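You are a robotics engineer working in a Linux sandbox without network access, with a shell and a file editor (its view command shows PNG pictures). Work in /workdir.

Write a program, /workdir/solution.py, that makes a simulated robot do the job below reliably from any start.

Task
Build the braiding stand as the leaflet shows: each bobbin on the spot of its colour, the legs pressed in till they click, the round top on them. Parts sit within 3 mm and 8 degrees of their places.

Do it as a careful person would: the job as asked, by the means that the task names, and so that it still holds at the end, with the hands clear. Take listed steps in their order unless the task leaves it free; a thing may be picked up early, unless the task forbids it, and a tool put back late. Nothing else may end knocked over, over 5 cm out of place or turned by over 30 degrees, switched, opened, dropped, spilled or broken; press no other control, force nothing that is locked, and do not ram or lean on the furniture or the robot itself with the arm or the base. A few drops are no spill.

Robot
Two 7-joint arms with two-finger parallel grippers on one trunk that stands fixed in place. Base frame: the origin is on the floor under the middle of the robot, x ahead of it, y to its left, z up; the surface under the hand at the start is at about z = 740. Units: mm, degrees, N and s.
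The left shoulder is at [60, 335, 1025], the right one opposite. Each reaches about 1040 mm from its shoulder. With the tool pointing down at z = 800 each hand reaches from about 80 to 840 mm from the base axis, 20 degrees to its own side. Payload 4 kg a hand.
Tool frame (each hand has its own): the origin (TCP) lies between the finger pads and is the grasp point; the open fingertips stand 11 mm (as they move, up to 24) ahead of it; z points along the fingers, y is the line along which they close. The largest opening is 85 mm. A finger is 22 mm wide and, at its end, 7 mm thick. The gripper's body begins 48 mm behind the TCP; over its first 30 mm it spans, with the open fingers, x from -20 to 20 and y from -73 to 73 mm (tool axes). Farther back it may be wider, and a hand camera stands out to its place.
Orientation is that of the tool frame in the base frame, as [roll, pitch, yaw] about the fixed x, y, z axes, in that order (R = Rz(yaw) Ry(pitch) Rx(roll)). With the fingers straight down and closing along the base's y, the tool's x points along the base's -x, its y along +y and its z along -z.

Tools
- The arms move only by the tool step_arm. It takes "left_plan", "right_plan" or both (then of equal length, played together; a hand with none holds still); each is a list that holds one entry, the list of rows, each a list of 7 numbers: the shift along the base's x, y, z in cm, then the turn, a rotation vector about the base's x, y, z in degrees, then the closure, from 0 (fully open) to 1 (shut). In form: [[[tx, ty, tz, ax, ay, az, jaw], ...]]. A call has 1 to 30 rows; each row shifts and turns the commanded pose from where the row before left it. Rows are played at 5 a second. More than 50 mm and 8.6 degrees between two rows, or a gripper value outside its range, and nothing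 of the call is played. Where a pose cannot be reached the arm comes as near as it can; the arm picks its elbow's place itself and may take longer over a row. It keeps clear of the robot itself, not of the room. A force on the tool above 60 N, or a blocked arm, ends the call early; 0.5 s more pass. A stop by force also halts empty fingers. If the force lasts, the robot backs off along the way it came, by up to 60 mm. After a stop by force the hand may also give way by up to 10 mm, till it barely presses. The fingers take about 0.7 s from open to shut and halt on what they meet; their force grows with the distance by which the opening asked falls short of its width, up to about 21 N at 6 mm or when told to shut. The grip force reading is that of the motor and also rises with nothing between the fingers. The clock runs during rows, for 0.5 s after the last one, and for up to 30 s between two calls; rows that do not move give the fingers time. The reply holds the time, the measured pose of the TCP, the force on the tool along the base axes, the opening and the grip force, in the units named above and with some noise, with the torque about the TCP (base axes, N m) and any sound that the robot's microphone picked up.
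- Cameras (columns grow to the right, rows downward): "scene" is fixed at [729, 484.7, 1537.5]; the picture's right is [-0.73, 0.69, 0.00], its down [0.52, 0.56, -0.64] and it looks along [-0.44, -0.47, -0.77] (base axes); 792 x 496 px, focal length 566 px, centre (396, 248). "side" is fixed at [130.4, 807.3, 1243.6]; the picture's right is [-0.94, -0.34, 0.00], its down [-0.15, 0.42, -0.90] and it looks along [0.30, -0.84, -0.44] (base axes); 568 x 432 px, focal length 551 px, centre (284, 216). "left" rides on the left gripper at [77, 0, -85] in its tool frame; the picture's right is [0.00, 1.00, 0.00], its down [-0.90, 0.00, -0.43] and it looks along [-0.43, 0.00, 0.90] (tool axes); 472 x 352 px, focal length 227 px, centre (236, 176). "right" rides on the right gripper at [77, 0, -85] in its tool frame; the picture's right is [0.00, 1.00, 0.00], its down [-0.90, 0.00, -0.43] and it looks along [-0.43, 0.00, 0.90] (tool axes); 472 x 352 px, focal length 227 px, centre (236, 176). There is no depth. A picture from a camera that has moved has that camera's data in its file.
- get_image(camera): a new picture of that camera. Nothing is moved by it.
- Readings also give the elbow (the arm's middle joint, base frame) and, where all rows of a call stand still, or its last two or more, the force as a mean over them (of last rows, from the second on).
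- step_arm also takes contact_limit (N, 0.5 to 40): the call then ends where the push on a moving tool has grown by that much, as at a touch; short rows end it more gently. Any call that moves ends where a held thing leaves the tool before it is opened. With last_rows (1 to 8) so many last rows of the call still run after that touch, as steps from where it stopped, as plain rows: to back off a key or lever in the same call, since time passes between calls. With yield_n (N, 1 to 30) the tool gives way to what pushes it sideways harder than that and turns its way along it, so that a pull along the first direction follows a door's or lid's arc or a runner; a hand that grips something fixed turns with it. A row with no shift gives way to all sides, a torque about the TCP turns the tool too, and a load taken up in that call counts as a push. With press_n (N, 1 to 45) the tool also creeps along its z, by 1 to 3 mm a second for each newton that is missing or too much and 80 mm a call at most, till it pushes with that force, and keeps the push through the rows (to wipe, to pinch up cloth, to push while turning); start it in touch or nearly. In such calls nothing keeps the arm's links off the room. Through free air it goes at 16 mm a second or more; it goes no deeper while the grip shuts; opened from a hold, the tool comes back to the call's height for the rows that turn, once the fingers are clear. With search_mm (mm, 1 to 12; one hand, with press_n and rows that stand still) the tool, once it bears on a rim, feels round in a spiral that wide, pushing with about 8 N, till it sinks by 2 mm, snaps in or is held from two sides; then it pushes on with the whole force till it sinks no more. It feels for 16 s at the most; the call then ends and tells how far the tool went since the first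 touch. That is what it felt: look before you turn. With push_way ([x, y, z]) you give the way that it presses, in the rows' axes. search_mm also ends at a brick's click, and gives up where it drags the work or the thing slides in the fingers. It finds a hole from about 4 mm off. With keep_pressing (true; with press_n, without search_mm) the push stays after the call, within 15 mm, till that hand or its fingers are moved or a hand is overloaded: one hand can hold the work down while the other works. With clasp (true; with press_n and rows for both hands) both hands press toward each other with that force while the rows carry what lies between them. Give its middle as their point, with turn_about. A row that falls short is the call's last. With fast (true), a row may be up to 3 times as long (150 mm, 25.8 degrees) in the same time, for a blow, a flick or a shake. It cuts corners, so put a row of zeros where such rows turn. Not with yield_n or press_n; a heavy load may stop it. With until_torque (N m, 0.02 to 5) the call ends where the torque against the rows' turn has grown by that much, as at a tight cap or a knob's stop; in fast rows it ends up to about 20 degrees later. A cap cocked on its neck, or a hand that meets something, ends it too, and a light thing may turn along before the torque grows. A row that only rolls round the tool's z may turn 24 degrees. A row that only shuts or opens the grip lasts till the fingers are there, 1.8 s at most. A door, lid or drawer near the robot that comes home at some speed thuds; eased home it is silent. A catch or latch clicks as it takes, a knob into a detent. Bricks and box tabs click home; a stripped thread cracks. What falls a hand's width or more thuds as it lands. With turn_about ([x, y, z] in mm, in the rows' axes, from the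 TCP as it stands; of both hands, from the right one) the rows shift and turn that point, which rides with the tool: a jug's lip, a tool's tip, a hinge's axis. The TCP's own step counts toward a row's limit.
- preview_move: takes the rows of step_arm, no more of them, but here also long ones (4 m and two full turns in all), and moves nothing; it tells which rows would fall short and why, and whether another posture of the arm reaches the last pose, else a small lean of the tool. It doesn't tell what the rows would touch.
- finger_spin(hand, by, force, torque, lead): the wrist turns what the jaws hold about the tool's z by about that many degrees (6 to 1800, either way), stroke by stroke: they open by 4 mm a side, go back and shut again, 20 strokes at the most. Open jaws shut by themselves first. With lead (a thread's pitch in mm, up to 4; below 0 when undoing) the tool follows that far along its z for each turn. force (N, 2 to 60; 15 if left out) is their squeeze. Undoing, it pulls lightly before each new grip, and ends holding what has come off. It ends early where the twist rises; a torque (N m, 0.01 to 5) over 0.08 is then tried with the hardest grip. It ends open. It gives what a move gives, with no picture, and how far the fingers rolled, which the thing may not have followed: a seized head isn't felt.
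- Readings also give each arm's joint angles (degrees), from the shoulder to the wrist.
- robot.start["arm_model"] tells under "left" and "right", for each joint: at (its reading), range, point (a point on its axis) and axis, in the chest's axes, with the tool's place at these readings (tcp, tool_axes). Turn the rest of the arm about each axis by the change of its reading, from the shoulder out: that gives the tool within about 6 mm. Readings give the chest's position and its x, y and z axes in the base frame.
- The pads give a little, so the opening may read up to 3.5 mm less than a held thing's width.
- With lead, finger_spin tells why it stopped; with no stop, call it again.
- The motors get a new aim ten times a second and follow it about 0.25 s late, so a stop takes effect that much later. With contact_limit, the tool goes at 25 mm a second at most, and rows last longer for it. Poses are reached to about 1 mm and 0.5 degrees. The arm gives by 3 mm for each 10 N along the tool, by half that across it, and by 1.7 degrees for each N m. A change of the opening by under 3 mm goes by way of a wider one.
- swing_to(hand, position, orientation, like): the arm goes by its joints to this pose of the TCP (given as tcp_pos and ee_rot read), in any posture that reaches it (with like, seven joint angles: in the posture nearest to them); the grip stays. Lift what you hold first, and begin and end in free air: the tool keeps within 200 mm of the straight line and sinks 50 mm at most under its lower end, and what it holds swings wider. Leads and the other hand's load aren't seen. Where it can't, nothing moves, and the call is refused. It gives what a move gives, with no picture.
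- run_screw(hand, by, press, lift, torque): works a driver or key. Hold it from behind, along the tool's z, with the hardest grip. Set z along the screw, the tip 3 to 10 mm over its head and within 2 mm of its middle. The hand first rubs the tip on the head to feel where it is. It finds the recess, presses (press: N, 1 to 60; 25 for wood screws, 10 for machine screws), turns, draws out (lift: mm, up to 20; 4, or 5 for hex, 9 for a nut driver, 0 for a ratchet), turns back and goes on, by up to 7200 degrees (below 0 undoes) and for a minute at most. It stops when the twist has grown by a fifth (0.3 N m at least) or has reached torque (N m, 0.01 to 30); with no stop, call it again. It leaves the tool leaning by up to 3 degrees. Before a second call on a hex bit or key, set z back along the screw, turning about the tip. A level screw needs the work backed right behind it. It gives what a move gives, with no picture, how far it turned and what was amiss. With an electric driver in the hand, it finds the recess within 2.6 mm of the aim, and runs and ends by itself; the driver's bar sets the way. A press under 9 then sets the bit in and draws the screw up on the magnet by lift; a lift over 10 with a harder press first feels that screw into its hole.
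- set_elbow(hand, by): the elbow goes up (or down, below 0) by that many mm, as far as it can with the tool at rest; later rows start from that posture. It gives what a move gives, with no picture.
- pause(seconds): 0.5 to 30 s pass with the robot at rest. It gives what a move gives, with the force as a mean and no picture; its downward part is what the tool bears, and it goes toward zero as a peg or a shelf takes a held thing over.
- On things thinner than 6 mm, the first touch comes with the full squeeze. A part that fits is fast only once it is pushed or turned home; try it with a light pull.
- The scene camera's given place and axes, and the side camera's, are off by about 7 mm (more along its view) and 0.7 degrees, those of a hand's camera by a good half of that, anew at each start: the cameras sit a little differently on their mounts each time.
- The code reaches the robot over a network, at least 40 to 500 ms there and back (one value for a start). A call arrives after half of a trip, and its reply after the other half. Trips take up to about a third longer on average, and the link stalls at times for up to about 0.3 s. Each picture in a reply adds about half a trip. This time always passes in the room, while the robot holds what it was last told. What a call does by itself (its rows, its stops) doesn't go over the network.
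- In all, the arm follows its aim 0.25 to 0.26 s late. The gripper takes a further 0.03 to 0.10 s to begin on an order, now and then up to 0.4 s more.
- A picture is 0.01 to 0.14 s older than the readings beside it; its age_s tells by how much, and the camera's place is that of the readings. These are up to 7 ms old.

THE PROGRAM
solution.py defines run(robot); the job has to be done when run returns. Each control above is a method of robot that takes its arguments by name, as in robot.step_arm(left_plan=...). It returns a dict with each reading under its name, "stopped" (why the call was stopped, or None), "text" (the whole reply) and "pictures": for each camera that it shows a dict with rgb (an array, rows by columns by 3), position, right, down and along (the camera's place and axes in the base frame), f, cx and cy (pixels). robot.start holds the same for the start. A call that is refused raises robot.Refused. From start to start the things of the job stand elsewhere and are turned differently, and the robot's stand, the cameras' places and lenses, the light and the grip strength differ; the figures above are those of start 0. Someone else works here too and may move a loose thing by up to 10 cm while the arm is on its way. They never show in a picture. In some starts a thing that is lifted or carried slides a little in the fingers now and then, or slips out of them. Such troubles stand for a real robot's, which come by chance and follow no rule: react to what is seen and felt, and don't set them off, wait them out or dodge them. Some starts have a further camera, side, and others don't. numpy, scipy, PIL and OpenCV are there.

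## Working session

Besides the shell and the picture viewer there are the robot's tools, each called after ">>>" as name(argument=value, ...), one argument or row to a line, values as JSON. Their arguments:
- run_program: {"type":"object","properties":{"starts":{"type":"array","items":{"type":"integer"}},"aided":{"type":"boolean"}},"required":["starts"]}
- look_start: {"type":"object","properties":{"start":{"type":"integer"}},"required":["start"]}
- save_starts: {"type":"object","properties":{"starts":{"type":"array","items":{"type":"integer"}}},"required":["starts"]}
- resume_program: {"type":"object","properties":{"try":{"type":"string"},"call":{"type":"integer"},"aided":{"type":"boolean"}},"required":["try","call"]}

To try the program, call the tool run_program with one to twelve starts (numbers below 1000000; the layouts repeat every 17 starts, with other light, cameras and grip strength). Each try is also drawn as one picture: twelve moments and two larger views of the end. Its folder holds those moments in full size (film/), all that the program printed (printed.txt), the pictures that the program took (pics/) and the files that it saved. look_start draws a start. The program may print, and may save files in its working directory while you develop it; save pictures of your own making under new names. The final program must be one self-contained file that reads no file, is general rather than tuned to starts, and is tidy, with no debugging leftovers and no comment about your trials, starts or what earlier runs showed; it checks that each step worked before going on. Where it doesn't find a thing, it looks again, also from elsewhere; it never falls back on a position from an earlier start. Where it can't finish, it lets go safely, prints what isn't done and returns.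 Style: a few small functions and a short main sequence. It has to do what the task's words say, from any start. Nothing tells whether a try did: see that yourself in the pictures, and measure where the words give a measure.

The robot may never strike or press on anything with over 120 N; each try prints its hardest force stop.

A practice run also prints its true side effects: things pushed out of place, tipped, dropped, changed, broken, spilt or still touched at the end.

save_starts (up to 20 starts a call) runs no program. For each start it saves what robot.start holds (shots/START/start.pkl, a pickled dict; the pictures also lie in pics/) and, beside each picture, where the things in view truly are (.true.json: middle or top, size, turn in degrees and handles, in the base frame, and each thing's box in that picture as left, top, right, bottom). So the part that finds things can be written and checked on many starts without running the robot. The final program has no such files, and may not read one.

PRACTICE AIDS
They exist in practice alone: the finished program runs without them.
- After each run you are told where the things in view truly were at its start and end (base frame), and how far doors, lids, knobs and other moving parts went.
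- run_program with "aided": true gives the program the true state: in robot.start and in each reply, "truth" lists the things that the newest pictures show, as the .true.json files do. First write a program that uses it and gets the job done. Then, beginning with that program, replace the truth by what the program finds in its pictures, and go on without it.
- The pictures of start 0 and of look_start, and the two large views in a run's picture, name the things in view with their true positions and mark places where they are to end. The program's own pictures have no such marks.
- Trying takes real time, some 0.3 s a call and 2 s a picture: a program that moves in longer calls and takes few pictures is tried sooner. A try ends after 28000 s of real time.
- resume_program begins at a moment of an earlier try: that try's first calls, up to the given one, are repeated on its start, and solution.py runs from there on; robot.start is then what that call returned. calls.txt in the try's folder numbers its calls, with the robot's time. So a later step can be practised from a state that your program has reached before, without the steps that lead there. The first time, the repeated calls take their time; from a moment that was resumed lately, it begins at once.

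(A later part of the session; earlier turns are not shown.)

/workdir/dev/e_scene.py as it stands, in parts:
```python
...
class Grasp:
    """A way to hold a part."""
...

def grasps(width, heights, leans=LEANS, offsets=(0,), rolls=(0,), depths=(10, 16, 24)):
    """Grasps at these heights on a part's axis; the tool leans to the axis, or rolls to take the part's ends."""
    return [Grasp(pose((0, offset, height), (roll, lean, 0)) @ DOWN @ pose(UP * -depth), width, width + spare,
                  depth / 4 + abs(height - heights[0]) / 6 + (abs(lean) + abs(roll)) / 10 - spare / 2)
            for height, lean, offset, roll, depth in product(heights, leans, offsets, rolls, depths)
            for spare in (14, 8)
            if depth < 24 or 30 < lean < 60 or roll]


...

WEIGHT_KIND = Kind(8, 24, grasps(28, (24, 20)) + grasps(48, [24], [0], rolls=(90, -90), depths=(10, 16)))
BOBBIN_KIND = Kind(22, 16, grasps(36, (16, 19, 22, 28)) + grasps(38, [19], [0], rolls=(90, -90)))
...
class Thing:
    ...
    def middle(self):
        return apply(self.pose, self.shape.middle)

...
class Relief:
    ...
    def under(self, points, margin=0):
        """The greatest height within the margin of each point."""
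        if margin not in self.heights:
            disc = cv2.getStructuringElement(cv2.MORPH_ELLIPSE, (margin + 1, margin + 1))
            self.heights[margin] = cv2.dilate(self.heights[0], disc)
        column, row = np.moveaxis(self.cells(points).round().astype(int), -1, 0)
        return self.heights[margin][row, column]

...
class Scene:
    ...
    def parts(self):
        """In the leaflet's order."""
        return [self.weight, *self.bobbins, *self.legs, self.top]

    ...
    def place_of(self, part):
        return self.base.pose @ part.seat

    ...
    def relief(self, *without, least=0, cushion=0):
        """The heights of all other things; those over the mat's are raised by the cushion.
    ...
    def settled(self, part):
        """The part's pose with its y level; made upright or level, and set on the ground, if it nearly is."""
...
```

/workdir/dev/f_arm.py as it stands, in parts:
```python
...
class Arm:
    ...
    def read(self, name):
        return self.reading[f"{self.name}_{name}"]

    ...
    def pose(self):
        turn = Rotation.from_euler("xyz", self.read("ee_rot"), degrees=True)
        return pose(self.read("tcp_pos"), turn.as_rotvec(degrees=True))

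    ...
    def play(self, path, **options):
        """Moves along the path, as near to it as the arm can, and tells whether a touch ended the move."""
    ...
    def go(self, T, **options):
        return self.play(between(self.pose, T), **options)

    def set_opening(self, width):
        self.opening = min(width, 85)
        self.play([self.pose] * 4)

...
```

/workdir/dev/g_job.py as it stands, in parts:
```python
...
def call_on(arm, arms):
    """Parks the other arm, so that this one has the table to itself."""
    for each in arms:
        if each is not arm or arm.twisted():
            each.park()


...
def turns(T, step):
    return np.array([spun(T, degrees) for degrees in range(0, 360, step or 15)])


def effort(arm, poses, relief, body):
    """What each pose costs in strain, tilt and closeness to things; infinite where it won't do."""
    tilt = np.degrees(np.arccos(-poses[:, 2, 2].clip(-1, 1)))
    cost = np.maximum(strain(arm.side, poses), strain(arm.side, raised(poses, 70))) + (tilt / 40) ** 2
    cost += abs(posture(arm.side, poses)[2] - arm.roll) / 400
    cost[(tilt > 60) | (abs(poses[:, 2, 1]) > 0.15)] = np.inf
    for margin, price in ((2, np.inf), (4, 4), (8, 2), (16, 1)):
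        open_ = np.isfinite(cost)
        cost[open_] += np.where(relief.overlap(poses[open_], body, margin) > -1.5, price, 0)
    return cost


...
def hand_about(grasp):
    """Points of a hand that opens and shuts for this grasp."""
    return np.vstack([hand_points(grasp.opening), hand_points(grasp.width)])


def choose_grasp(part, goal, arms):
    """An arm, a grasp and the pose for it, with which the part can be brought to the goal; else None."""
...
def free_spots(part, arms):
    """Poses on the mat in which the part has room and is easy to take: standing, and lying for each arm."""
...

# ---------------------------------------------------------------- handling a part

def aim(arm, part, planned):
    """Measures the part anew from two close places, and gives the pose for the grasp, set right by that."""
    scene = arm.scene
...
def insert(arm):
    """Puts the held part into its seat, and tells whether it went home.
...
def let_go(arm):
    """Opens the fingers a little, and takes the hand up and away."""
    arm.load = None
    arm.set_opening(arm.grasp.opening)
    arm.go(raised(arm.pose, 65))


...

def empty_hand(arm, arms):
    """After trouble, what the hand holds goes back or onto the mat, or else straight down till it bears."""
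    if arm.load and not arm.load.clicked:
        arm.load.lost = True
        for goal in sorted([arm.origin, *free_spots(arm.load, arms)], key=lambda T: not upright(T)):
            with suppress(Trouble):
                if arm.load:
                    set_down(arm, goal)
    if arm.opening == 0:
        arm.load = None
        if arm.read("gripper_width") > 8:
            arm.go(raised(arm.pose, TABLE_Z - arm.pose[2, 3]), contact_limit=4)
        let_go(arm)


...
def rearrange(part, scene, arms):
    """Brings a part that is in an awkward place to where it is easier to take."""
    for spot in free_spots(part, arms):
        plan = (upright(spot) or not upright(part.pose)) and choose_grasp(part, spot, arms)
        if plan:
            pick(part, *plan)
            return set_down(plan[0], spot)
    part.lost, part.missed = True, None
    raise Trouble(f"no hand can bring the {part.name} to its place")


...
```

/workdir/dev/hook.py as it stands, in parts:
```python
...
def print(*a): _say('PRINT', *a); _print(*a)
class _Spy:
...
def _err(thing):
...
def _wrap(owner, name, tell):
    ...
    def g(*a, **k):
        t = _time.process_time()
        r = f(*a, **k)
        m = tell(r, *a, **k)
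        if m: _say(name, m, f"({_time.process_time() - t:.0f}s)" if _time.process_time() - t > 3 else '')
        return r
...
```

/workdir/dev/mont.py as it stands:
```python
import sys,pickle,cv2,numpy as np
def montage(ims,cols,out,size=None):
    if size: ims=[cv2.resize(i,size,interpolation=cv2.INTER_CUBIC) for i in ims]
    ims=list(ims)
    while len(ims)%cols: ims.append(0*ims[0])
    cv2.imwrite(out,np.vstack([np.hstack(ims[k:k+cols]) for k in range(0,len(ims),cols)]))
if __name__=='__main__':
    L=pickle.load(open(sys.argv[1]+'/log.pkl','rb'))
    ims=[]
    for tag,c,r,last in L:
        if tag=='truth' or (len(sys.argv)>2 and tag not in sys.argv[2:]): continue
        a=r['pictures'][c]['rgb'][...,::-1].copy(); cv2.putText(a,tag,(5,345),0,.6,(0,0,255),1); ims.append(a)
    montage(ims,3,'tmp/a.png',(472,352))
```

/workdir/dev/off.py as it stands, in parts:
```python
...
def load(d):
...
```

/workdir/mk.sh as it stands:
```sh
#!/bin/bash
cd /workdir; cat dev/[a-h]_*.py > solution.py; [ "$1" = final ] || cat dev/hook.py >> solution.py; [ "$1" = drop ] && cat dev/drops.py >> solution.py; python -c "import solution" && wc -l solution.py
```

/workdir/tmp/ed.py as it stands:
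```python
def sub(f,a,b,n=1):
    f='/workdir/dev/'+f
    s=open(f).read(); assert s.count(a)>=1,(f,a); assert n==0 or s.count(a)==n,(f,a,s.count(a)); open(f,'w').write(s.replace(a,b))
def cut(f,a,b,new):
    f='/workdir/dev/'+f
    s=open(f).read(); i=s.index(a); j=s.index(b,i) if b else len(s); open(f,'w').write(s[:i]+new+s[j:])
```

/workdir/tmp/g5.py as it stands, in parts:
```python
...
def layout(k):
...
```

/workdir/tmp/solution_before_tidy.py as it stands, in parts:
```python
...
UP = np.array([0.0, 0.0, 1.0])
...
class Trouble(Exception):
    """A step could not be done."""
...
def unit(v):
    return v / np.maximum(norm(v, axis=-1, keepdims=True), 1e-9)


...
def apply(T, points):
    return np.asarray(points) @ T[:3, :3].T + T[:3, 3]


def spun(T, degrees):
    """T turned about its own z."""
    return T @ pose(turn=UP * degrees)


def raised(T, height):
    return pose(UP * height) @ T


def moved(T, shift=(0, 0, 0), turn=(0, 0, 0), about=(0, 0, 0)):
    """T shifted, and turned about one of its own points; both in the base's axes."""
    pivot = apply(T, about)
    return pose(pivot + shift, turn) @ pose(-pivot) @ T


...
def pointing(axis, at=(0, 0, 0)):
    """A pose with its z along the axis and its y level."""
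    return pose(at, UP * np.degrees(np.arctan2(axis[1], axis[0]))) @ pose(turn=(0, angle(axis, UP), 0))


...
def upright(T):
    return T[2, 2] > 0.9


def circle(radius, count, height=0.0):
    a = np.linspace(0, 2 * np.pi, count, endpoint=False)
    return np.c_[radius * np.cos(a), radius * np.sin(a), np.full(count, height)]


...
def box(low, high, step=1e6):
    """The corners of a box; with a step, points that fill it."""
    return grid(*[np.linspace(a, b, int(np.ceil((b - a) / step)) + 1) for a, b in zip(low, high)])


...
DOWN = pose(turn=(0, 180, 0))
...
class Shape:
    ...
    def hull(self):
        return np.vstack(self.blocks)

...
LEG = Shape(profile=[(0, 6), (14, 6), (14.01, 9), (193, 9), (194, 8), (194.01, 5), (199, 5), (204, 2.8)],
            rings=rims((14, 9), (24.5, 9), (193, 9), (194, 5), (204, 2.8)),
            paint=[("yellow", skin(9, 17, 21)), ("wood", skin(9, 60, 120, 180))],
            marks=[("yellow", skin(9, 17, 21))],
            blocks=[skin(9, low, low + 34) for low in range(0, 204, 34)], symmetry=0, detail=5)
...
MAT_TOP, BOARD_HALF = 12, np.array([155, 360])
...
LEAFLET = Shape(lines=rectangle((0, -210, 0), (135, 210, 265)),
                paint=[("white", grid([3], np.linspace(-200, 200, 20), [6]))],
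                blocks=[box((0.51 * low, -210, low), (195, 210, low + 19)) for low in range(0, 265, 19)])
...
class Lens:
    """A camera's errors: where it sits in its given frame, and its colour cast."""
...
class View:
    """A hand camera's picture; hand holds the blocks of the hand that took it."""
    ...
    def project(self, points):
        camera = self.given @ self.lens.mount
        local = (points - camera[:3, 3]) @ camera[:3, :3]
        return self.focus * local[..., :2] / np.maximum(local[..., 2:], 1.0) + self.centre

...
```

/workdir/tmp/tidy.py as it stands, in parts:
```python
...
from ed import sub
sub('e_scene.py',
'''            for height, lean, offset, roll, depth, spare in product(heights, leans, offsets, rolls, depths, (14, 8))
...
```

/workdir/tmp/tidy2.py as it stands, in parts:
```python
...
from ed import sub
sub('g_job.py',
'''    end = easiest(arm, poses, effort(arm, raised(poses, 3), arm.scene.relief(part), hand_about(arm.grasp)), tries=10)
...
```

```bash
cd /workdir && cat > tmp/mc.py <<'EOF'
exec(open('/workdir/tmp/g5.py').read().split("if __name__")[0])
LEAF={}
for f in glob.glob('/workdir/shots/*/pics/000_*.true.json'):
    n=int(f.split('/')[3])
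    if any('leaflet' in t['name'] for t in json.load(open(f))['things']): LEAF.setdefault(n%17,n)
def lying(part,mid,way):
    way=unit(np.array(way,float)); return pointing(way,np.array(mid,float)-part.shape.middle[2]*way)
def sample(cat,kind,seed):
    rng=np.random.default_rng([seed,ord(cat),kind=='leg'])
    while True:
        k=rng.choice(sorted(LEAF)); S,arms=layout(LEAF[k])
        n=rng.integers(5,9) if kind=='leg' else rng.integers(0,5)
        for p in S.parts[:n]: p.done=True; p.pose=S.place_of(p)
        part=S.parts[n]; r=part.shape.hull[:,0].max(); sg=rng.choice([-1,1]); B=S.board.pose
        j=np.radians(rng.normal(0,2)); y=rng.uniform(-260,300)
        if cat=='A': T=B@lying(part,(155+r+1,y,r),(0,sg,0))
        if cat=='F': T=B@lying(part,(-155-r-1,y,r),(0,sg,0))
        if cat=='B': T=S.leaflet.pose@lying(part,(-r*0.62-1,rng.uniform(-220,220),r),(0,sg,0))
        if cat=='C': T=spun(S.base.pose,90*rng.integers(4))@lying(part,(95+r+1,rng.uniform(-90,90),r),(0,sg,0))
        if cat=='D': T=spun(B@pose((55,230,12)),90*rng.integers(4))@lying(part,(55+r+1,rng.uniform(-50,50),r),(0,sg,0))
        if cat=='E': T=B@lying(part,(rng.uniform(-140,140),y,12+r),circle(1,36)[rng.integers(36)])
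        if cat=='G': T=B@lying(part,(rng.uniform(170,230),y,r),circle(1,36)[rng.integers(36)])
        part.pose=T
        rel=S.relief(part,S.leaflet); h=part.shape.middle[2]
        core=np.vstack([np.c_[np.full(30,x),np.full(30,yy),np.linspace(0,2*h,30)] for x,yy in ((r,0),(0,r-2),(0,2-r))])
        q=apply(T,core); ql=apply(inv(S.leaflet.pose),q)
        inleaf=((abs(ql[:,1])<210)&(ql[:,0]>0.51*ql[:,2])&(ql[:,0]<195)).any()
        mid=apply(T,part.shape.middle)
        if (rel.under(q)-q[:,2]).max()<1 and not inleaf and abs(rel.under(mid)-(mid[2]-r))<2: return S,arms,part,k
def solve_chain(S,arms,part):
    steps=''
    for _ in range(5):
        if choose_grasp(part,S.place_of(part),arms): return steps+'ok'
        for spot in free_spots(part,arms):
            if (upright(spot) or not upright(part.pose)) and choose_grasp(part,spot,arms): part.pose=spot; steps+='m'; break
        else:
            if 'choose_push' not in globals(): return steps+'STUCK'
            plan=choose_push(part,arms)
            if not plan: return steps+'STUCK'
            part.pose=moved(part.pose,plan[-1]); steps+='p'
    return steps+'LOOP'
def one(a):
    S,arms,part,k=sample(*a); m=apply(inv(S.board.pose),part.middle)
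    return a,int(k),part.name,m.round().tolist(),solve_chain(S,arms,part)
if __name__=='__main__':
    from multiprocessing import Pool
    import collections
    jobs=[(c,kind,s) for kind in ('small','leg') for c in sys.argv[1] for s in range(int(sys.argv[2]))]
    with Pool(2) as P: res=P.map(one,jobs,1)
    pickle.dump(res,open('/workdir/tmp/mc_'+sys.argv[3]+'.pkl','wb'))
    for kind in ('small','leg'):
        for c in sys.argv[1]: print(kind,c,dict(collections.Counter(r[-1] for r in res if r[0][:2]==(c,kind))))
EOF
export OMP_NUM_THREADS=1 OPENBLAS_NUM_THREADS=1; time timeout 560 python tmp/mc.py ABCDEFG 10 base
```

```text
small A {'mok': 7, 'STUCK': 3}
small B {'STUCK': 4, 'mok': 6}
small C {'mok': 10}
small D {'mok': 9, 'STUCK': 1}
small E {'ok': 5, 'mok': 4, 'STUCK': 1}
small F {'mok': 10}
small G {'mok': 9, 'STUCK': 1}
leg A {'STUCK': 10}
leg B {'STUCK': 9, 'mok': 1}
leg C {'STUCK': 3, 'ok': 6, 'mok': 1}
leg D {'ok': 6, 'mok': 3, 'STUCK': 1}
leg E {'STUCK': 1, 'ok': 7, 'mok': 2}
leg F {'STUCK': 10}
leg G {'ok': 3, 'STUCK': 7}
real	6m16.455s
user	12m13.757s
sys	0m2.889s
```

```bash
cd /workdir && cat > tmp/mc2.py <<'EOF'
exec(open('/workdir/tmp/mc.py').read().split("if __name__")[0])
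res=pickle.load(open('/workdir/tmp/mc_base.pkl','rb'))
stuck=[r for r in res if 'STUCK' in r[-1] and r[0][1]=='small']
def real1065():
    S,arms=layout(1065)
    for p in S.parts[:4]: p.done=True; p.pose=S.place_of(p)
    b=S.bobbins[3]; b.pose=lying(b,(613,162,758),(0.05,1,0)); return S,arms,b,11
def takes(S,arms,part,gs):
    rel=S.relief(part); place=turns(S.settled(part),0)
    return sum(np.isfinite(effort(a,place@g.pose,rel,hand_about(g)).min()) for a in arms for g in gs)
g0=LEAFLET.blocks
for r in [None]+stuck:
    out=[]
    for fine in (0,1):
        LEAFLET.blocks=[box((0.51*low,-210,low),(195,210,low+5)) for low in range(0,265,5)] if fine else g0
        S,arms,part,k=sample(*r[0]) if r else real1065()
        w,h=(28,[20]) if part is S.weight else (36,[19]); e,hh=(48,[24]) if part is S.weight else (38,[19])
        out.append((takes(S,arms,part,part.kind.grasps),takes(S,arms,part,grasps(w,h,depths=(19,))),takes(S,arms,part,grasps(e,hh,[0],rolls=(90,-90),depths=(19,)))))
    l=apply(inv(S.leaflet.pose),part.middle).round()
    print(r and r[:4],'leaf',l[:2],out)
EOF
export OMP_NUM_THREADS=1; time python tmp/mc2.py | sed 's/np.int64//g'
```

```text
Traceback (most recent call last):
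  File "/workdir/tmp/mc2.py", line 1, in <module>
    exec(open('/workdir/tmp/mc.py').read().split("if __name__")[0])
    ~~~~^^^^^^^^^^^^^^^^^^^^^^^^^^^^^^^^^^^^^^^^^^^^^^^^^^^^^^^^^^^
  File "<string>", line 1
    exec(open('/workdir/tmp/g5.py').read().split("
                                                 ^
SyntaxError: unterminated string literal (detected at line 1)

real	0m0.046s
user	0m0.035s
sys	0m0.013s
```

```bash
cd /workdir && sed -i "1s/.*/exec(open('\/workdir\/tmp\/mc.py').read().rsplit('if __name__',1)[0])/" tmp/mc2.py && export OMP_NUM_THREADS=1; time python tmp/mc2.py | sed 's/np.int64//g'
```

```text
None leaf [-31.  46.] [((0), (0), (0)), ((0), (0), (0))]
(('A', 'small', 3), 14, 'blue bobbin', [174.0, 172.0, 18.0]) leaf [ -6. 249.] [((0), (4), (0)), ((0), (4), (0))]
(('A', 'small', 6), 9, 'green bobbin', [174.0, 143.0, 18.0]) leaf [-43. 155.] [((0), (8), (0)), ((4), (8), (0))]
(('A', 'small', 7), 9, 'blue bobbin', [174.0, 164.0, 18.0]) leaf [-42. 176.] [((0), (4), (0)), ((0), (4), (0))]
(('B', 'small', 0), 13, 'counterweight', [196.0, 103.0, 14.0]) leaf [-10. 172.] [((0), (0), (4)), ((4), (0), (8))]
(('B', 'small', 1), 7, 'counterweight', [197.0, -60.0, 14.0]) leaf [ -10. -107.] [((0), (0), (2)), ((2), (0), (4))]
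(('B', 'small', 2), 11, 'green bobbin', [189.0, 191.0, 18.0]) leaf [-12.  78.] [((0), (0), (0)), ((0), (0), (0))]
(('B', 'small', 5), 8, 'counterweight', [196.0, 22.0, 14.0]) leaf [-10. -27.] [((0), (0), (4)), ((0), (0), (8))]
(('D', 'small', 2), 10, 'counterweight', [80.0, 300.0, 26.0]) leaf [-167.  313.] [((0), (0), (0)), ((0), (0), (0))]
(('E', 'small', 9), 15, 'counterweight', [-47.0, 176.0, 26.0]) leaf [-261.   39.] [((0), (0), (0)), ((0), (0), (0))]
(('G', 'small', 5), 14, 'yellow bobbin', [221.0, -170.0, 18.0]) leaf [-25. -95.] [((0), (0), (0)), ((0), (0), (0))]
real	0m12.096s
user	0m11.508s
sys	0m0.510s
```

```bash
cd /workdir && cat > tmp/edge.py <<'EOF'
exec(open('/workdir/dev/off.py').read())
ims=[]
for run,bx,by in (('030_start1056',540,-45),('030_start1065',440,5),('030_start1024',390,-95),('030_start1049',590,5)):
    L,T,P=load('/workdir/runs/'+run)
    # top view from the first sweep pictures
    gx,gy=np.meshgrid(np.arange(200,-320,-2.),np.arange(700,-700,-2.),indexing='ij')
    pts=np.stack([gx+bx,gy+by,np.full_like(gx,740)],-1)
    out=np.zeros((*gx.shape,3),np.uint8); best=np.full(gx.shape,1e9)
    for p in P['left'][:4]+P['right'][:4]:
        v=View(p,Lens(),[]); uv=v.project(pts).astype(np.float32)
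        ok=(uv[...,0]>0)&(uv[...,0]<471)&(uv[...,1]>0)&(uv[...,1]<200)
        d=np.where(ok,norm(uv-(236,130),axis=-1),1e9); im=cv2.remap(p['rgb'],uv,None,cv2.INTER_LINEAR)
        m=d<best; out[m]=im[m]; best[m]=d[m]
    for x in (-155,-205,-255): out[(200-x)//2,::4]=(255,0,255)
    for y in (360,460,-360,-460): out[::4,(700-y)//2]=(255,0,255)
    ims.append(out)
cv2.imwrite('/workdir/tmp/edge.png',np.vstack([np.hstack(ims[:2]),np.hstack(ims[2:])])[...,::-1])
EOF
python tmp/edge.py
```

```text
(no output)
```

View /workdir/tmp/edge.png

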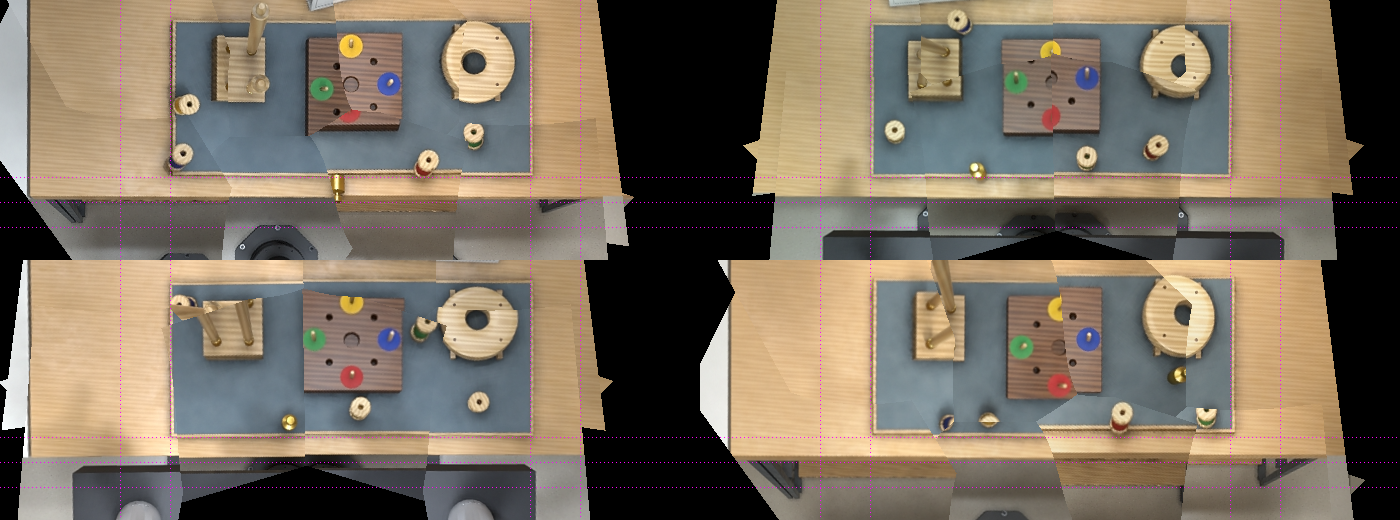

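```bash
cd /workdir && mkdir -p tmp/dev_v2 && cp dev/[a-g]_*.py tmp/dev_v2/ && cat > tmp/fix2.py <<'EOF'
import sys
sys.path.insert(0, '/workdir/tmp')
from ed import sub, cut
sub('e_scene.py', 'depths=(10, 16, 24)):', 'depths=(10, 16, 19, 24)):')
sub('e_scene.py', 'rolls=(90, -90), depths=(10, 16)))', 'rolls=(90, -90), depths=(10, 16, 19)))')
sub('g_job.py', '''def effort(arm, poses, relief, body):
''', '''def effort(arm, poses, relief, body, slant=0.15):
''')
sub('g_job.py', 'abs(poses[:, 2, 1]) > 0.15)', 'abs(poses[:, 2, 1]) > slant)')
sub('g_job.py', '''

# ---------------------------------------------------------------- handling a part
''', '''

def slides(part, arms):
    """The shifts along the ground after which a lying part can be taken, and what taking it then costs."""
    scene, (radius, _, length) = arms[0].scene, part.shape.hull.max(0)
    relief, T = scene.relief(part), scene.settled(part)
    shifts = np.vstack([circle(distance, 120) for distance in (16, 24, 40, 70, 110, 160, 230)])
    track = np.linspace(0, shifts, 21)[1:, :, None] + apply(T, np.linspace(0, UP * length, 21))
    gaps = track[..., 2] - relief.under(track, 2 * int(radius / 4)) - radius
    on_table = apply(inv(scene.board.pose), track[-1])[..., 0].min(1) > -BOARD_HALF[0] - 30
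    shifts = shifts[(abs(gaps.min(2)) < 6).all(0) & on_table]
    costs = [grasp.cost + effort(arm, pose(shifts) @ place @ grasp.pose, relief, hand_about(grasp))
             for arm, grasp, place in product(arms, part.kind.grasps, turns(T, 180))]
    return shifts, np.min(costs, 0) + norm(shifts, axis=1) / 40


def choose_slide(part, arms):
    """An arm, a hold astride the lying part, the pose for it, and a shift that frees the part; else None."""
    scene, (radius, _, length), plans = arms[0].scene, part.shape.hull.max(0), []
    relief, (shifts, costs) = scene.relief(part), slides(part, arms)
    shifts, costs = shifts[np.argsort(costs)[:40]], np.sort(costs)[:40]
    for arm, share, lean in product(arms, (0.5, 0.2, 0.8) if part.shape is LEG else (0.42,), (90, 70, 110)):
        for side in (1, -1):
            grasp = Grasp(pose(UP * share * length, (0, side * lean, 0)) @ DOWN @ pose(UP * -(23 + 0.7 * radius)),
                          1.4 * radius, 1.4 * radius, abs(lean - 90) / 10)
            starts = turns(scene.settled(part), 0) @ grasp.pose
            for start in starts[np.isfinite(effort(arm, starts, relief, hand_about(grasp), 0.55))]:
                way = [effort(arm, pose(t * shifts) @ start, relief, hand_about(grasp), 0.55) for t in np.linspace(0, 1, 6)]
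                total = costs + np.max(way, 0) + grasp.cost + 15 * abs(start[2, 1])
                if np.isfinite(total).any():
                    plans.append((total.min(), arm, grasp, start, shifts[total.argmin()]))
    return min(plans, key=lambda plan: plan[0])[1:] if plans else None


# ---------------------------------------------------------------- handling a part
''')
EOF
python tmp/fix2.py && sed -i "s/choose_push/choose_slide/g" tmp/mc.py && cat > tmp/mc3.py <<'EOF'
exec(open('/workdir/tmp/mc.py').read().rsplit('if __name__',1)[0])
res=pickle.load(open('/workdir/tmp/mc_base.pkl','rb'))
stuck=[r[0] for r in res if 'STUCK' in r[-1]]
def real(n):
    S,arms=layout(n)
    if n==1065:
        for p in S.parts[:4]: p.done=True; p.pose=S.place_of(p)
        b=S.bobbins[3]; b.pose=lying(b,(613,162,758),(0.05,1,0)); return S,arms,b,11
def two(a):
    S,arms,part,k=sample(*a) if a else real(1065); m=apply(inv(S.board.pose),part.middle).round().tolist()
    l=apply(inv(S.leaflet.pose),part.middle).round().tolist()
    t=time.time(); sh,c=slides(part,arms); p=choose_slide(part,arms); t=time.time()-t
    return f"{a} {k} {part.name[:9]} {m[:2]} leaf {l[:2]} free {len(sh)} takeable {np.isfinite(c).sum()} "+(f"{p[0].name} slant {p[2][2,1]:.2f} z {p[2][:3,2]} shift {p[3][:2].round()}" if p else 'NONE')+f" {t:.0f}s"
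if __name__=='__main__':
    from multiprocessing import Pool
    with Pool(2) as P: print('\n'.join(P.map(two,[None]+stuck,1)))
EOF
export OMP_NUM_THREADS=1; time timeout 570 python tmp/mc3.py
```

```text
None 11 blue bobb [173.0, 157.0] leaf [-31.0, 46.0] free 186 takeable 10 left slant 0.00 z [ 0.  0. -1.] shift [  -6. -110.] 20s
('A', 'small', 3) 14 blue bobb [174.0, 172.0] leaf [-6.0, 249.0] free 302 takeable 195 left slant 0.00 z [ 0. -0. -1.] shift [28. 64.] 42s
('A', 'small', 6) 9 green bob [174.0, 143.0] leaf [-43.0, 155.0] free 283 takeable 121 left slant 0.00 z [-0.  0. -1.] shift [ -4. -15.] 44s
('A', 'small', 7) 9 blue bobb [174.0, 164.0] leaf [-42.0, 176.0] free 292 takeable 130 left slant 0.00 z [-0.  0. -1.] shift [ 33. 157.] 39s
('B', 'small', 0) 13 counterwe [196.0, 103.0] leaf [-10.0, 172.0] free 210 takeable 7 left slant -0.50 z [ 0.46  0.36 -0.81] shift [-4. 70.] 7s
('B', 'small', 1) 7 counterwe [197.0, -60.0] leaf [-10.0, -107.0] free 214 takeable 8 right slant 0.26 z [ 0.26  0.02 -0.97] shift [   8. -160.] 10s
('B', 'small', 2) 11 green bob [189.0, 191.0] leaf [-12.0, 78.0] free 154 takeable 6 NONE 13s
('B', 'small', 5) 8 counterwe [196.0, 22.0] leaf [-10.0, -27.0] free 210 takeable 0 NONE 11s
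('D', 'small', 2) 10 counterwe [80.0, 300.0] leaf [-167.0, 313.0] free 200 takeable 49 left slant 0.50 z [-0.   -0.5  -0.87] shift [54. 44.] 5s
('E', 'small', 9) 15 counterwe [-47.0, 176.0] leaf [-261.0, 39.0] free 155 takeable 85 right slant 0.26 z [ 0.24  0.09 -0.97] shift [-35.  61.] 11s
('G', 'small', 5) 14 yellow bo [221.0, -170.0] leaf [-25.0, -95.0] free 15 takeable 15 left slant 0.00 z [ 0.34 -0.   -0.94] shift [-32. -62.] 3s
('A', 'leg', 0) 6 leg 3 [165.0, -238.0] leaf [-6.0, -285.0] free 123 takeable 30 right slant 0.00 z [ 0. -0. -1.] shift [  33. -157.] 10s
('A', 'leg', 1) 9 leg 3 [165.0, -169.0] leaf [-63.0, -157.0] free 294 takeable 91 right slant 0.00 z [ 0. -0. -1.] shift [  39. -103.] 33s
('A', 'leg', 2) 4 leg 4 [165.0, -29.0] leaf [-36.0, 51.0] free 221 takeable 6 NONE 25s
('A', 'leg', 3) 7 leg 1 [165.0, -106.0] leaf [-45.0, -150.0] free 238 takeable 89 right slant 0.00 z [ 0. -0. -1.] shift [ 35. -61.] 21s
('A', 'leg', 4) 16 leg 3 [165.0, -153.0] leaf [-56.0, -79.0] free 260 takeable 23 right slant 0.00 z [ 0. -0. -1.] shift [  33. -157.] 25s
('A', 'leg', 5) 10 leg 1 [165.0, -137.0] leaf [-37.0, -112.0] free 203 takeable 8 NONE 14s
('A', 'leg', 6) 6 leg 4 [165.0, 148.0] leaf [-53.0, 99.0] free 246 takeable 102 left slant 0.00 z [ 0. -0. -1.] shift [ 28. 106.] 18s
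('A', 'leg', 7) 7 leg 4 [165.0, 220.0] leaf [-22.0, 175.0] free 134 takeable 8 left slant 0.26 z [-0.24 -0.34 -0.91] shift [  8. 160.] 14s
('A', 'leg', 8) 0 leg 2 [165.0, 289.0] leaf [-35.0, 206.0] free 223 takeable 145 left slant 0.00 z [-0.  0. -1.] shift [27. 30.] 23s
('A', 'leg', 9) 13 leg 3 [165.0, 194.0] leaf [-38.0, 264.0] free 268 takeable 132 left slant 0.00 z [-0.  0. -1.] shift [31. 25.] 22s
('B', 'leg', 0) 15 leg 4 [201.0, 54.0] leaf [-7.0, -70.0] free 222 takeable 11 NONE 20s
('B', 'leg', 2) 16 leg 4 [183.0, 103.0] leaf [-7.0, 173.0] free 84 takeable 0 NONE 8s
('B', 'leg', 3) 8 leg 1 [197.0, -87.0] leaf [-7.0, -136.0] free 206 takeable 13 left slant -0.50 z [ 0.5  -0.01 -0.87] shift [ -2. -40.] 13s
('B', 'leg', 4) 11 leg 1 [201.0, 123.0] leaf [-7.0, 10.0] free 193 takeable 7 NONE 12s
('B', 'leg', 5) 10 leg 2 [185.0, -240.0] leaf [-7.0, -213.0] free 124 takeable 11 right slant 0.00 z [ 0. -0. -1.] shift [ -17. -159.] 10s
('B', 'leg', 6) 13 leg 3 [209.0, -167.0] leaf [-7.0, -99.0] free 245 takeable 36 left slant -0.50 z [ 0.5   0.02 -0.87] shift [-24. -32.] 16s
('B', 'leg', 7) 8 leg 4 [200.0, 63.0] leaf [-7.0, 15.0] free 217 takeable 8 right slant 0.50 z [ 0.5  -0.01 -0.87] shift [  0. 160.] 17s
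('B', 'leg', 8) 3 leg 3 [201.0, -82.0] leaf [-7.0, -79.0] free 200 takeable 5 NONE 11s
('B', 'leg', 9) 1 leg 1 [227.0, -38.0] leaf [-7.0, -52.0] free 216 takeable 38 right slant 0.50 z [ 0.48 -0.13 -0.87] shift [-23. 108.] 7s
('C', 'leg', 0) 5 leg 4 [56.0, 105.0] leaf [-161.0, 140.0] free 250 takeable 177 left slant 0.50 z [-0.   -0.5  -0.87] shift [-59.  38.] 23s
('C', 'leg', 6) 6 leg 4 [-5.0, 105.0] leaf [-216.0, 35.0] free 268 takeable 183 left slant 0.50 z [-0.   -0.5  -0.87] shift [28. 28.] 14s
('C', 'leg', 8) 14 leg 3 [-85.0, 32.0] leaf [-287.0, 162.0] free 326 takeable 265 right slant 0.50 z [ 0.5  -0.   -0.87] shift [-37. -14.] 26s
('D', 'leg', 7) 6 leg 1 [-10.0, 236.0] leaf [-238.0, 165.0] free 314 takeable 307 left slant 0.00 z [-0.   -0.34 -0.94] shift [-37.  16.] 27s
('E', 'leg', 0) 9 leg 2 [-94.0, 16.0] leaf [-315.0, 37.0] free 383 takeable 284 right slant 0.00 z [-0. -0. -1.] shift [-27.  30.] 34s
('F', 'leg', 0) 4 leg 4 [-165.0, -5.0] leaf [-366.0, 63.0] free 179 takeable 47 left slant 0.00 z [-0.  0. -1.] shift [-19. -14.] 7s
('F', 'leg', 1) 1 leg 3 [-165.0, 89.0] leaf [-418.0, -31.0] free 179 takeable 47 right slant 0.00 z [ 0. -0. -1.] shift [-19.  14.] 19s
('F', 'leg', 2) 6 leg 1 [-165.0, 87.0] leaf [-373.0, -2.0] free 179 takeable 49 right slant 0.00 z [ 0. -0. -1.] shift [-19. -14.] 16s
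('F', 'leg', 3) 4 leg 4 [-165.0, 278.0] leaf [-376.0, 346.0] free 179 takeable 83 right slant 0.00 z [ 0. -0. -1.] shift [-18.  68.] 9s
('F', 'leg', 4) 15 leg 3 [-165.0, 197.0] leaf [-380.0, 55.0] free 179 takeable 47 right slant 0.00 z [ 0. -0. -1.] shift [-19.  14.] 13s
('F', 'leg', 5) 14 leg 1 [-165.0, -164.0] leaf [-403.0, -16.0] free 167 takeable 25 left slant 0.00 z [-0.  0. -1.] shift [  -0. -160.] 12s
('F', 'leg', 6) 11 leg 1 [-165.0, 87.0] leaf [-374.0, 6.0] free 167 takeable 23 right slant 0.00 z [ 0. -0. -1.] shift [-12. 230.] 11s
('F', 'leg', 7) 8 leg 3 [-165.0, -184.0] leaf [-367.0, -239.0] free 167 takeable 21 left slant 0.00 z [ 0.  0. -1.] shift [-19.  15.] 10s
('F', 'leg', 8) 3 leg 2 [-165.0, -22.0] leaf [-376.0, -51.0] free 179 takeable 47 left slant 0.00 z [ 0.  0. -1.] shift [-19. -14.] 8s
('F', 'leg', 9) 8 leg 1 [-165.0, -196.0] leaf [-367.0, -251.0] free 167 takeable 28 left slant 0.00 z [-0.  0. -1.] shift [ -17. -109.] 5s
('G', 'leg', 1) 15 leg 3 [177.0, 294.0] leaf [-43.0, 169.0] free 335 takeable 190 left slant 0.00 z [-0. -0. -1.] shift [ 34. 105.] 31s
('G', 'leg', 2) 3 leg 4 [182.0, -63.0] leaf [-27.0, -62.0] free 113 takeable 4 left slant -0.26 z [ 0.18 -0.38 -0.91] shift [  0. 230.] 7s
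('G', 'leg', 3) 8 leg 4 [190.0, 136.0] leaf [-18.0, 87.0] free 265 takeable 20 right slant 0.50 z [ 0.5  -0.   -0.87] shift [  6. 110.] 17s
('G', 'leg', 4) 11 leg 3 [207.0, -47.0] leaf [-15.0, -160.0] free 225 takeable 113 right slant 0.26 z [ 0.18  0.38 -0.91] shift [  11. -109.] 20s
('G', 'leg', 6) 9 leg 1 [201.0, -3.0] leaf [-21.0, 8.0] free 185 takeable 10 left slant -0.26 z [ 0.18  0.38 -0.91] shift [ -6. 110.] 17s
('G', 'leg', 8) 10 leg 3 [175.0, -165.0] leaf [-24.0, -139.0] free 207 takeable 21 right slant 0.26 z [ 0.26 -0.   -0.97] shift [ 10. -39.] 15s
('G', 'leg', 9) 9 leg 1 [184.0, 156.0] leaf [-32.0, 168.0] free 186 takeable 100 left slant 0.00 z [-0.06 -0.34 -0.94] shift [ 34. 105.] 20s
real	7m28.420s
user	13m25.296s
sys	1m0.761s
```

```bash
cd /workdir && cat > tmp/fix3.py <<'EOF'
import sys
sys.path.insert(0, '/workdir/tmp')
from ed import sub, cut
sub('g_job.py', '''def empty_hand(arm, arms):
''', '''def slide(part, arm, grasp, planned, shift):
    """Rests the fingertips astride a lying part, and draws it along."""
    arm.grasp = grasp
    arm.set_opening(grasp.opening)
    T = aim(arm, part, planned)
    arm.go(raised(T, 25))
    part.lost, part.missed = True, None
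    if arm.go(T @ pose(UP * 6), contact_limit=3):
        T = arm.pose @ pose(UP * 2)
        arm.play([arm.pose, T, moved(T, shift)], contact_limit=16)
    let_go(arm)


def empty_hand(arm, arms):
''')
sub('g_job.py', '''    part.lost, part.missed = True, None
    raise Trouble(f"no hand can bring the {part.name} to its place")
''', '''    plan = not upright(part.pose) and choose_slide(part, arms)
    if plan:
        call_on(plan[0], arms)
        return slide(part, *plan)
    part.lost, part.missed = True, None
    raise Trouble(f"no hand can bring the {part.name} to its place")
''')
EOF
python tmp/fix3.py && cat >> dev/hook.py <<'EOF'
_wrap(_G, 'choose_slide', lambda r, part, *a: f"===== SLIDE {part.name} {_err(part)} " + (f"{r[0].name} in part {r[1].pose[:3, 3]} at {r[2][:3, 3]} z {r[2][:3, 2] * 10} y {r[2][:3, 1] * 10} shift {r[3]}" if r else 'NONE'))
EOF
./mk.sh
```

```text
1466 solution.py
```

>>> run_program(
  starts=[1065,1056],
  aided=true,
)

```text
start 1065: the program ran to its end; ended at 634 s after 402 calls; force stops 0; side effects: none; picture: runs/031_start1065/film.png
truly, at the start (base frame, mm): round braiding top middle [505.0, -240.0, 773.0], turned -90.0 degrees; red silk bobbin middle [332.0, -192.0, 771.0], turned -17.0 degrees; blue silk bobbin middle [586.0, 177.0, 771.0], turned 19.0 degrees; yellow silk bobbin middle [369.0, 315.0, 771.0], turned 168.0 degrees; green silk bobbin middle [311.0, -66.0, 771.0], turned 38.0 degrees; brass counterweight middle [292.0, 147.0, 776.0], turned -143.0 degrees; stand leg middle [460.0, 265.0, 860.0], turned -90.0 degrees; stand leg middle [460.0, 205.0, 860.0], turned -90.0 degrees; stand leg middle [530.0, 265.0, 860.0], turned -90.0 degrees; stand leg middle [530.0, 205.0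, 860.0], turned -90.0 degrees; braiding stand base middle [460.0, 5.0, 773.0], turned -90.0 degrees; braiding stand board middle [440.0, 5.0, 756.0], turned -90.0 degrees; braiding stand leaflet middle [742.0, 127.0, 873.0], turned -85.0 degrees
truly, at the end (base frame, mm): round braiding top middle [461.0, 4.0, 961.0], turned -90.0 degrees; red silk bobbin middle [390.0, 4.0, 791.0], turned -3.0 degrees; blue silk bobbin middle [460.0, -66.0, 791.0], turned -12.0 degrees; yellow silk bobbin middle [530.0, 4.0, 791.0], turned -162.0 degrees; green silk bobbin middle [460.0, 75.0, 791.0], turned 67.0 degrees; brass counterweight middle [460.0, 5.0, 788.0], turned 179.0 degrees; stand leg middle [418.0, 46.0, 860.0], turned -129.0 degrees; stand leg middle [418.0, -38.0, 860.0], turned -120.0 degrees; stand leg middle [502.0, 46.0, 860.0], turned -120.0 degrees; stand leg middle [502.0, -38.0, 860.0], turned -124.0 degrees
Trying again: the fingers didn't close on the counterweight.
The braiding stand is built.

start 1056: the program ran to its end; ended at 653 s after 430 calls; force stops 0; side effects: none; picture: runs/031_start1056/film.png
truly, at the start (base frame, mm): round braiding top middle [605.0, -290.0, 773.0], turned -90.0 degrees; red silk bobbin middle [390.0, -187.0, 771.0], turned 6.0 degrees; blue silk bobbin middle [408.0, 309.0, 771.0], turned 180.0 degrees; yellow silk bobbin middle [526.0, 298.0, 771.0], turned 64.0 degrees; green silk bobbin middle [452.0, -289.0, 771.0], turned 165.0 degrees; brass counterweight middle [351.0, -22.0, 754.0], turned -90.0 degrees; stand leg middle [560.0, 215.0, 860.0], turned -90.0 degrees; stand leg middle [560.0, 155.0, 860.0], turned -90.0 degrees; stand leg middle [630.0, 215.0, 860.0],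 turned -90.0 degrees; stand leg middle [630.0, 155.0, 860.0], turned -90.0 degrees; braiding stand base middle [560.0, -45.0, 773.0], turned -90.0 degrees; braiding stand board middle [540.0, -45.0, 756.0], turned -90.0 degrees
truly, at the end (base frame, mm): round braiding top middle [561.0, -45.0, 961.0], turned -90.0 degrees; red silk bobbin middle [491.0, -45.0, 791.0], turned 21.0 degrees; blue silk bobbin middle [560.0, -114.0, 791.0], turned 136.0 degrees; yellow silk bobbin middle [630.0, -45.0, 791.0], turned 41.0 degrees; green silk bobbin middle [561.0, 25.0, 791.0], turned -172.0 degrees; brass counterweight middle [560.0, -46.0, 788.0], turned 151.0 degrees; stand leg middle [519.0, -3.0, 860.0], turned -106.0 degrees; stand leg middle [518.0, -87.0, 860.0], turned -120.0 degrees; stand leg middle [603.0, -3.0, 860.0], turned -105.0 degrees; stand leg middle [602.0, -87.0, 860.0], turned 180.0 degrees
Trying again: the counterweight had to be moved first.
The braiding stand is built.
```

```bash
cd /workdir && grep -c SLIDE runs/031_start10*/trace.txt; sed -n "/===== counterweight/,/insert/p" runs/031_start1065/trace.txt | head -12 | cut -c1-260; sed -n "/===== red bobbin/,/insert/p" runs/030_start1069/trace.txt | head -8 | cut -c1-260; sed -n '243,245p' runs/030_start1065/calls.txt; sed -n '379,382p' runs/030_start1056/calls.txt; wc -l solution.py
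```

```text
runs/031_start1056/trace.txt:0
runs/031_start1065/trace.txt:0
[82 164s p24] choose_grasp ===== counterweight right w28/42 in part [-0.  0. 34.] [  0.   0. -10.] at [292.1 147.7 785.4] z [  0.   0. -10.] posture [ 540.2   46.4 -115.7] (4s)
[89 176s p26] confirm counterweight True 0.35 (0.35/0.35) at [296.7 149.5 770.7] tilt 0.9/0 err [-72.3  -1.5  -5.3] 
[92 182s p26] PRINT Trying again: the fingers didn't close on the counterweight.
[108 212s p30] find counterweight 0.71 at [368.5 150.2 774.9] tilt 0.7/0 err [-0.5 -0.8 -1.1] 
[112 222s p30] choose_grasp ===== counterweight right w28/42 in part [-0.  0. 34.] [  0.   0. -10.] at [368.5 150.2 785.4] z [  0.  -0. -10.] posture [ 579.3   51.9 -107.4] (3s)
[119 232s p32] confirm counterweight True 0.81 (0.81/0.80) at [370.7 150.9 776.1] tilt 0.2/0 err [ 1.7 -0.1  0.1] 
[123 238s p33] check_grip 0.77/0.77 0.77/0.78 w 27.8 grip [-1.9  0.1  8.7] TRUE [0.4 0.2 8.2] axis [-0.1 -0.1] at [371.2 150.3 775.5] tilt 0.1/0 err [ 2.2 -0.7 -0.5] off [-91.3 144.6 -13.5] 
[128 243s p34] check_grip 0.62/0.60 0.62/0.61 w 27.6 grip [-2.   0.1 10.8] TRUE [ 0.7 -0.4 10. ] axis [-0.1 -0.1] at [461.6   7.1 825.2] tilt 0.3/1 err [ 2.6 -0.9 -0.8] off [ 0.2  2.  36.4] 
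[128 243s p34] confirm base True 0.92 (0.92/0.92) at [461.5   5.  773.7] tilt 0.1/0 err [ 1.5 -0.   0.7] 
[130 245s p35] check_grip 0.58/0.46 0.58/0.53 w 27.6 grip [-2.1  0.3 10.6] TRUE [ 1.  -0.2  9.5] axis [-0.1 -0.2] at [461.8   3.9 802.9] tilt 0.4/0 err [ 2.8 -1.1 -1.1] off [ 0.2 -1.  14.2] 
[130 245s p35] confirm base True 0.91 (0.91/0.91) at [461.5   5.  773.8] tilt 0.1/0 err [ 1.5 -0.   0.8] 
[132 246s p36] check_grip 0.62/0.64 0.62/0.65 w 27.6 grip [-2.   0.4 10.1] TRUE [ 0.1 -0.1  9.8] axis [-0.1 -0.2] at [462.    5.4 804.7] tilt 0.2/0 err [ 2.  -0.6 -0.3] off [ 0.6  0.5 15.9] 
[117 220s p34] choose_grasp ===== red bobbin left w36/50 in part [-0.  0. 26.] [  0.   0. -10.] at [ 347.1 -226.3  777.4] z [ -0.   0. -10.] posture [633.5  59.9 -62.9] (6s)
[124 234s p36] confirm red bobbin True 0.31 (0.30/0.31) at [ 344.9 -225.7  771. ] tilt 0.5/0 err [63.9 23.3 -0. ] 
[127 241s p36] PRINT Trying again: the fingers didn't close on the red bobbin.
[143 272s p40] find red bobbin 0.64 at [ 281.5 -249.6  772.6] tilt 0.3/0 err [ 0.5 -0.6  1.6] 
[147 284s p40] choose_grasp ===== red bobbin left w36/50 in part [-0.  0. 26.] [  0.   0. -10.] at [ 281.5 -249.6  777.4] z [ -0.   0. -10.] posture [628.2  58.9 -69.3] (6s)
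[154 297s p42] confirm red bobbin True 0.91 (0.91/0.84) at [ 280.2 -249.6  771.4] tilt 0.3/0 err [-0.8 -0.6  0.4] 
[158 303s p43] check_grip 0.85/0.85 0.85/0.86 w 36.1 grip [-0.   0.6  8.5] TRUE [1.2 0.  8. ] axis [-0.   0.1] at [ 279.8 -251.6  770.5] tilt 0.1/0 err [-1.2 -0.6 -0.5] off [ -58.8 -256.5  -20.6] 
[162 309s p44] check_grip 0.84/0.84 0.84/0.85 w 36.1 grip [0.3 0.4 8.4] TRUE [ 1.5 -0.   7.9] axis [0.  0.1] at [338.9   2.3 841.5] tilt 0.3/0 err [-1.1 -0.7 -0.5] off [-0.5 -2.5 50.7] 
243 404.3 s step_arm
244 406.1 s step_arm
245 407.2 s step_arm
379 622.7 s step_arm
380 624.0 s step_arm
381 625.8 s step_arm
382 627.0 s step_arm
1466 solution.py
```

>>> resume_program(
  try="030_start1065",
  call=245,
  aided=true,
)

```text
start 1065: the program ran to its end; ended at 953 s after 325 calls; force stops 0; side effects: none; picture: runs/032_start1065/film.png
truly, at the start (base frame, mm): round braiding top middle [505.0, -240.0, 773.0], turned -90.0 degrees; red silk bobbin middle [332.0, -192.0, 771.0], turned -17.0 degrees; blue silk bobbin middle [586.0, 177.0, 771.0], turned 19.0 degrees; yellow silk bobbin middle [369.0, 315.0, 771.0], turned 168.0 degrees; green silk bobbin middle [311.0, -66.0, 771.0], turned 38.0 degrees; brass counterweight middle [292.0, 147.0, 776.0], turned -143.0 degrees; stand leg middle [460.0, 265.0, 860.0], turned -90.0 degrees; stand leg middle [460.0, 205.0, 860.0], turned -90.0 degrees; stand leg middle [530.0, 265.0, 860.0], turned -90.0 degrees; stand leg middle [530.0, 205.0, 860.0], turned -90.0 degrees; braiding stand base middle [460.0, 5.0, 773.0], turned -90.0 degrees; braiding stand board middle [440.0, 5.0, 756.0], turned -90.0 degrees; braiding stand leaflet middle [742.0, 127.0, 873.0], turned -85.0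 degrees
truly, at the end (base frame, mm): round braiding top middle [461.0, 6.0, 961.0], turned 0.0 degrees; red silk bobbin middle [391.0, 5.0, 791.0], turned -2.0 degrees; blue silk bobbin middle [461.0, -65.0, 791.0], turned 1.0 degrees; yellow silk bobbin middle [531.0, 5.0, 791.0], turned 137.0 degrees; green silk bobbin middle [460.0, 75.0, 791.0], turned 68.0 degrees; brass counterweight middle [460.0, 5.0, 788.0], turned -174.0 degrees; stand leg middle [418.0, 47.0, 860.0], turned -120.0 degrees; stand leg middle [419.0, -37.0, 860.0], turned -120.0 degrees; stand leg middle [502.0, 47.0, 860.0], turned -120.0 degrees; stand leg middle [503.0, -37.0, 860.0], turned -120.0 degrees
Trying again: the blue bobbin had to be moved first.
Trying again: the blue bobbin had to be moved first.
The braiding stand is built.
```

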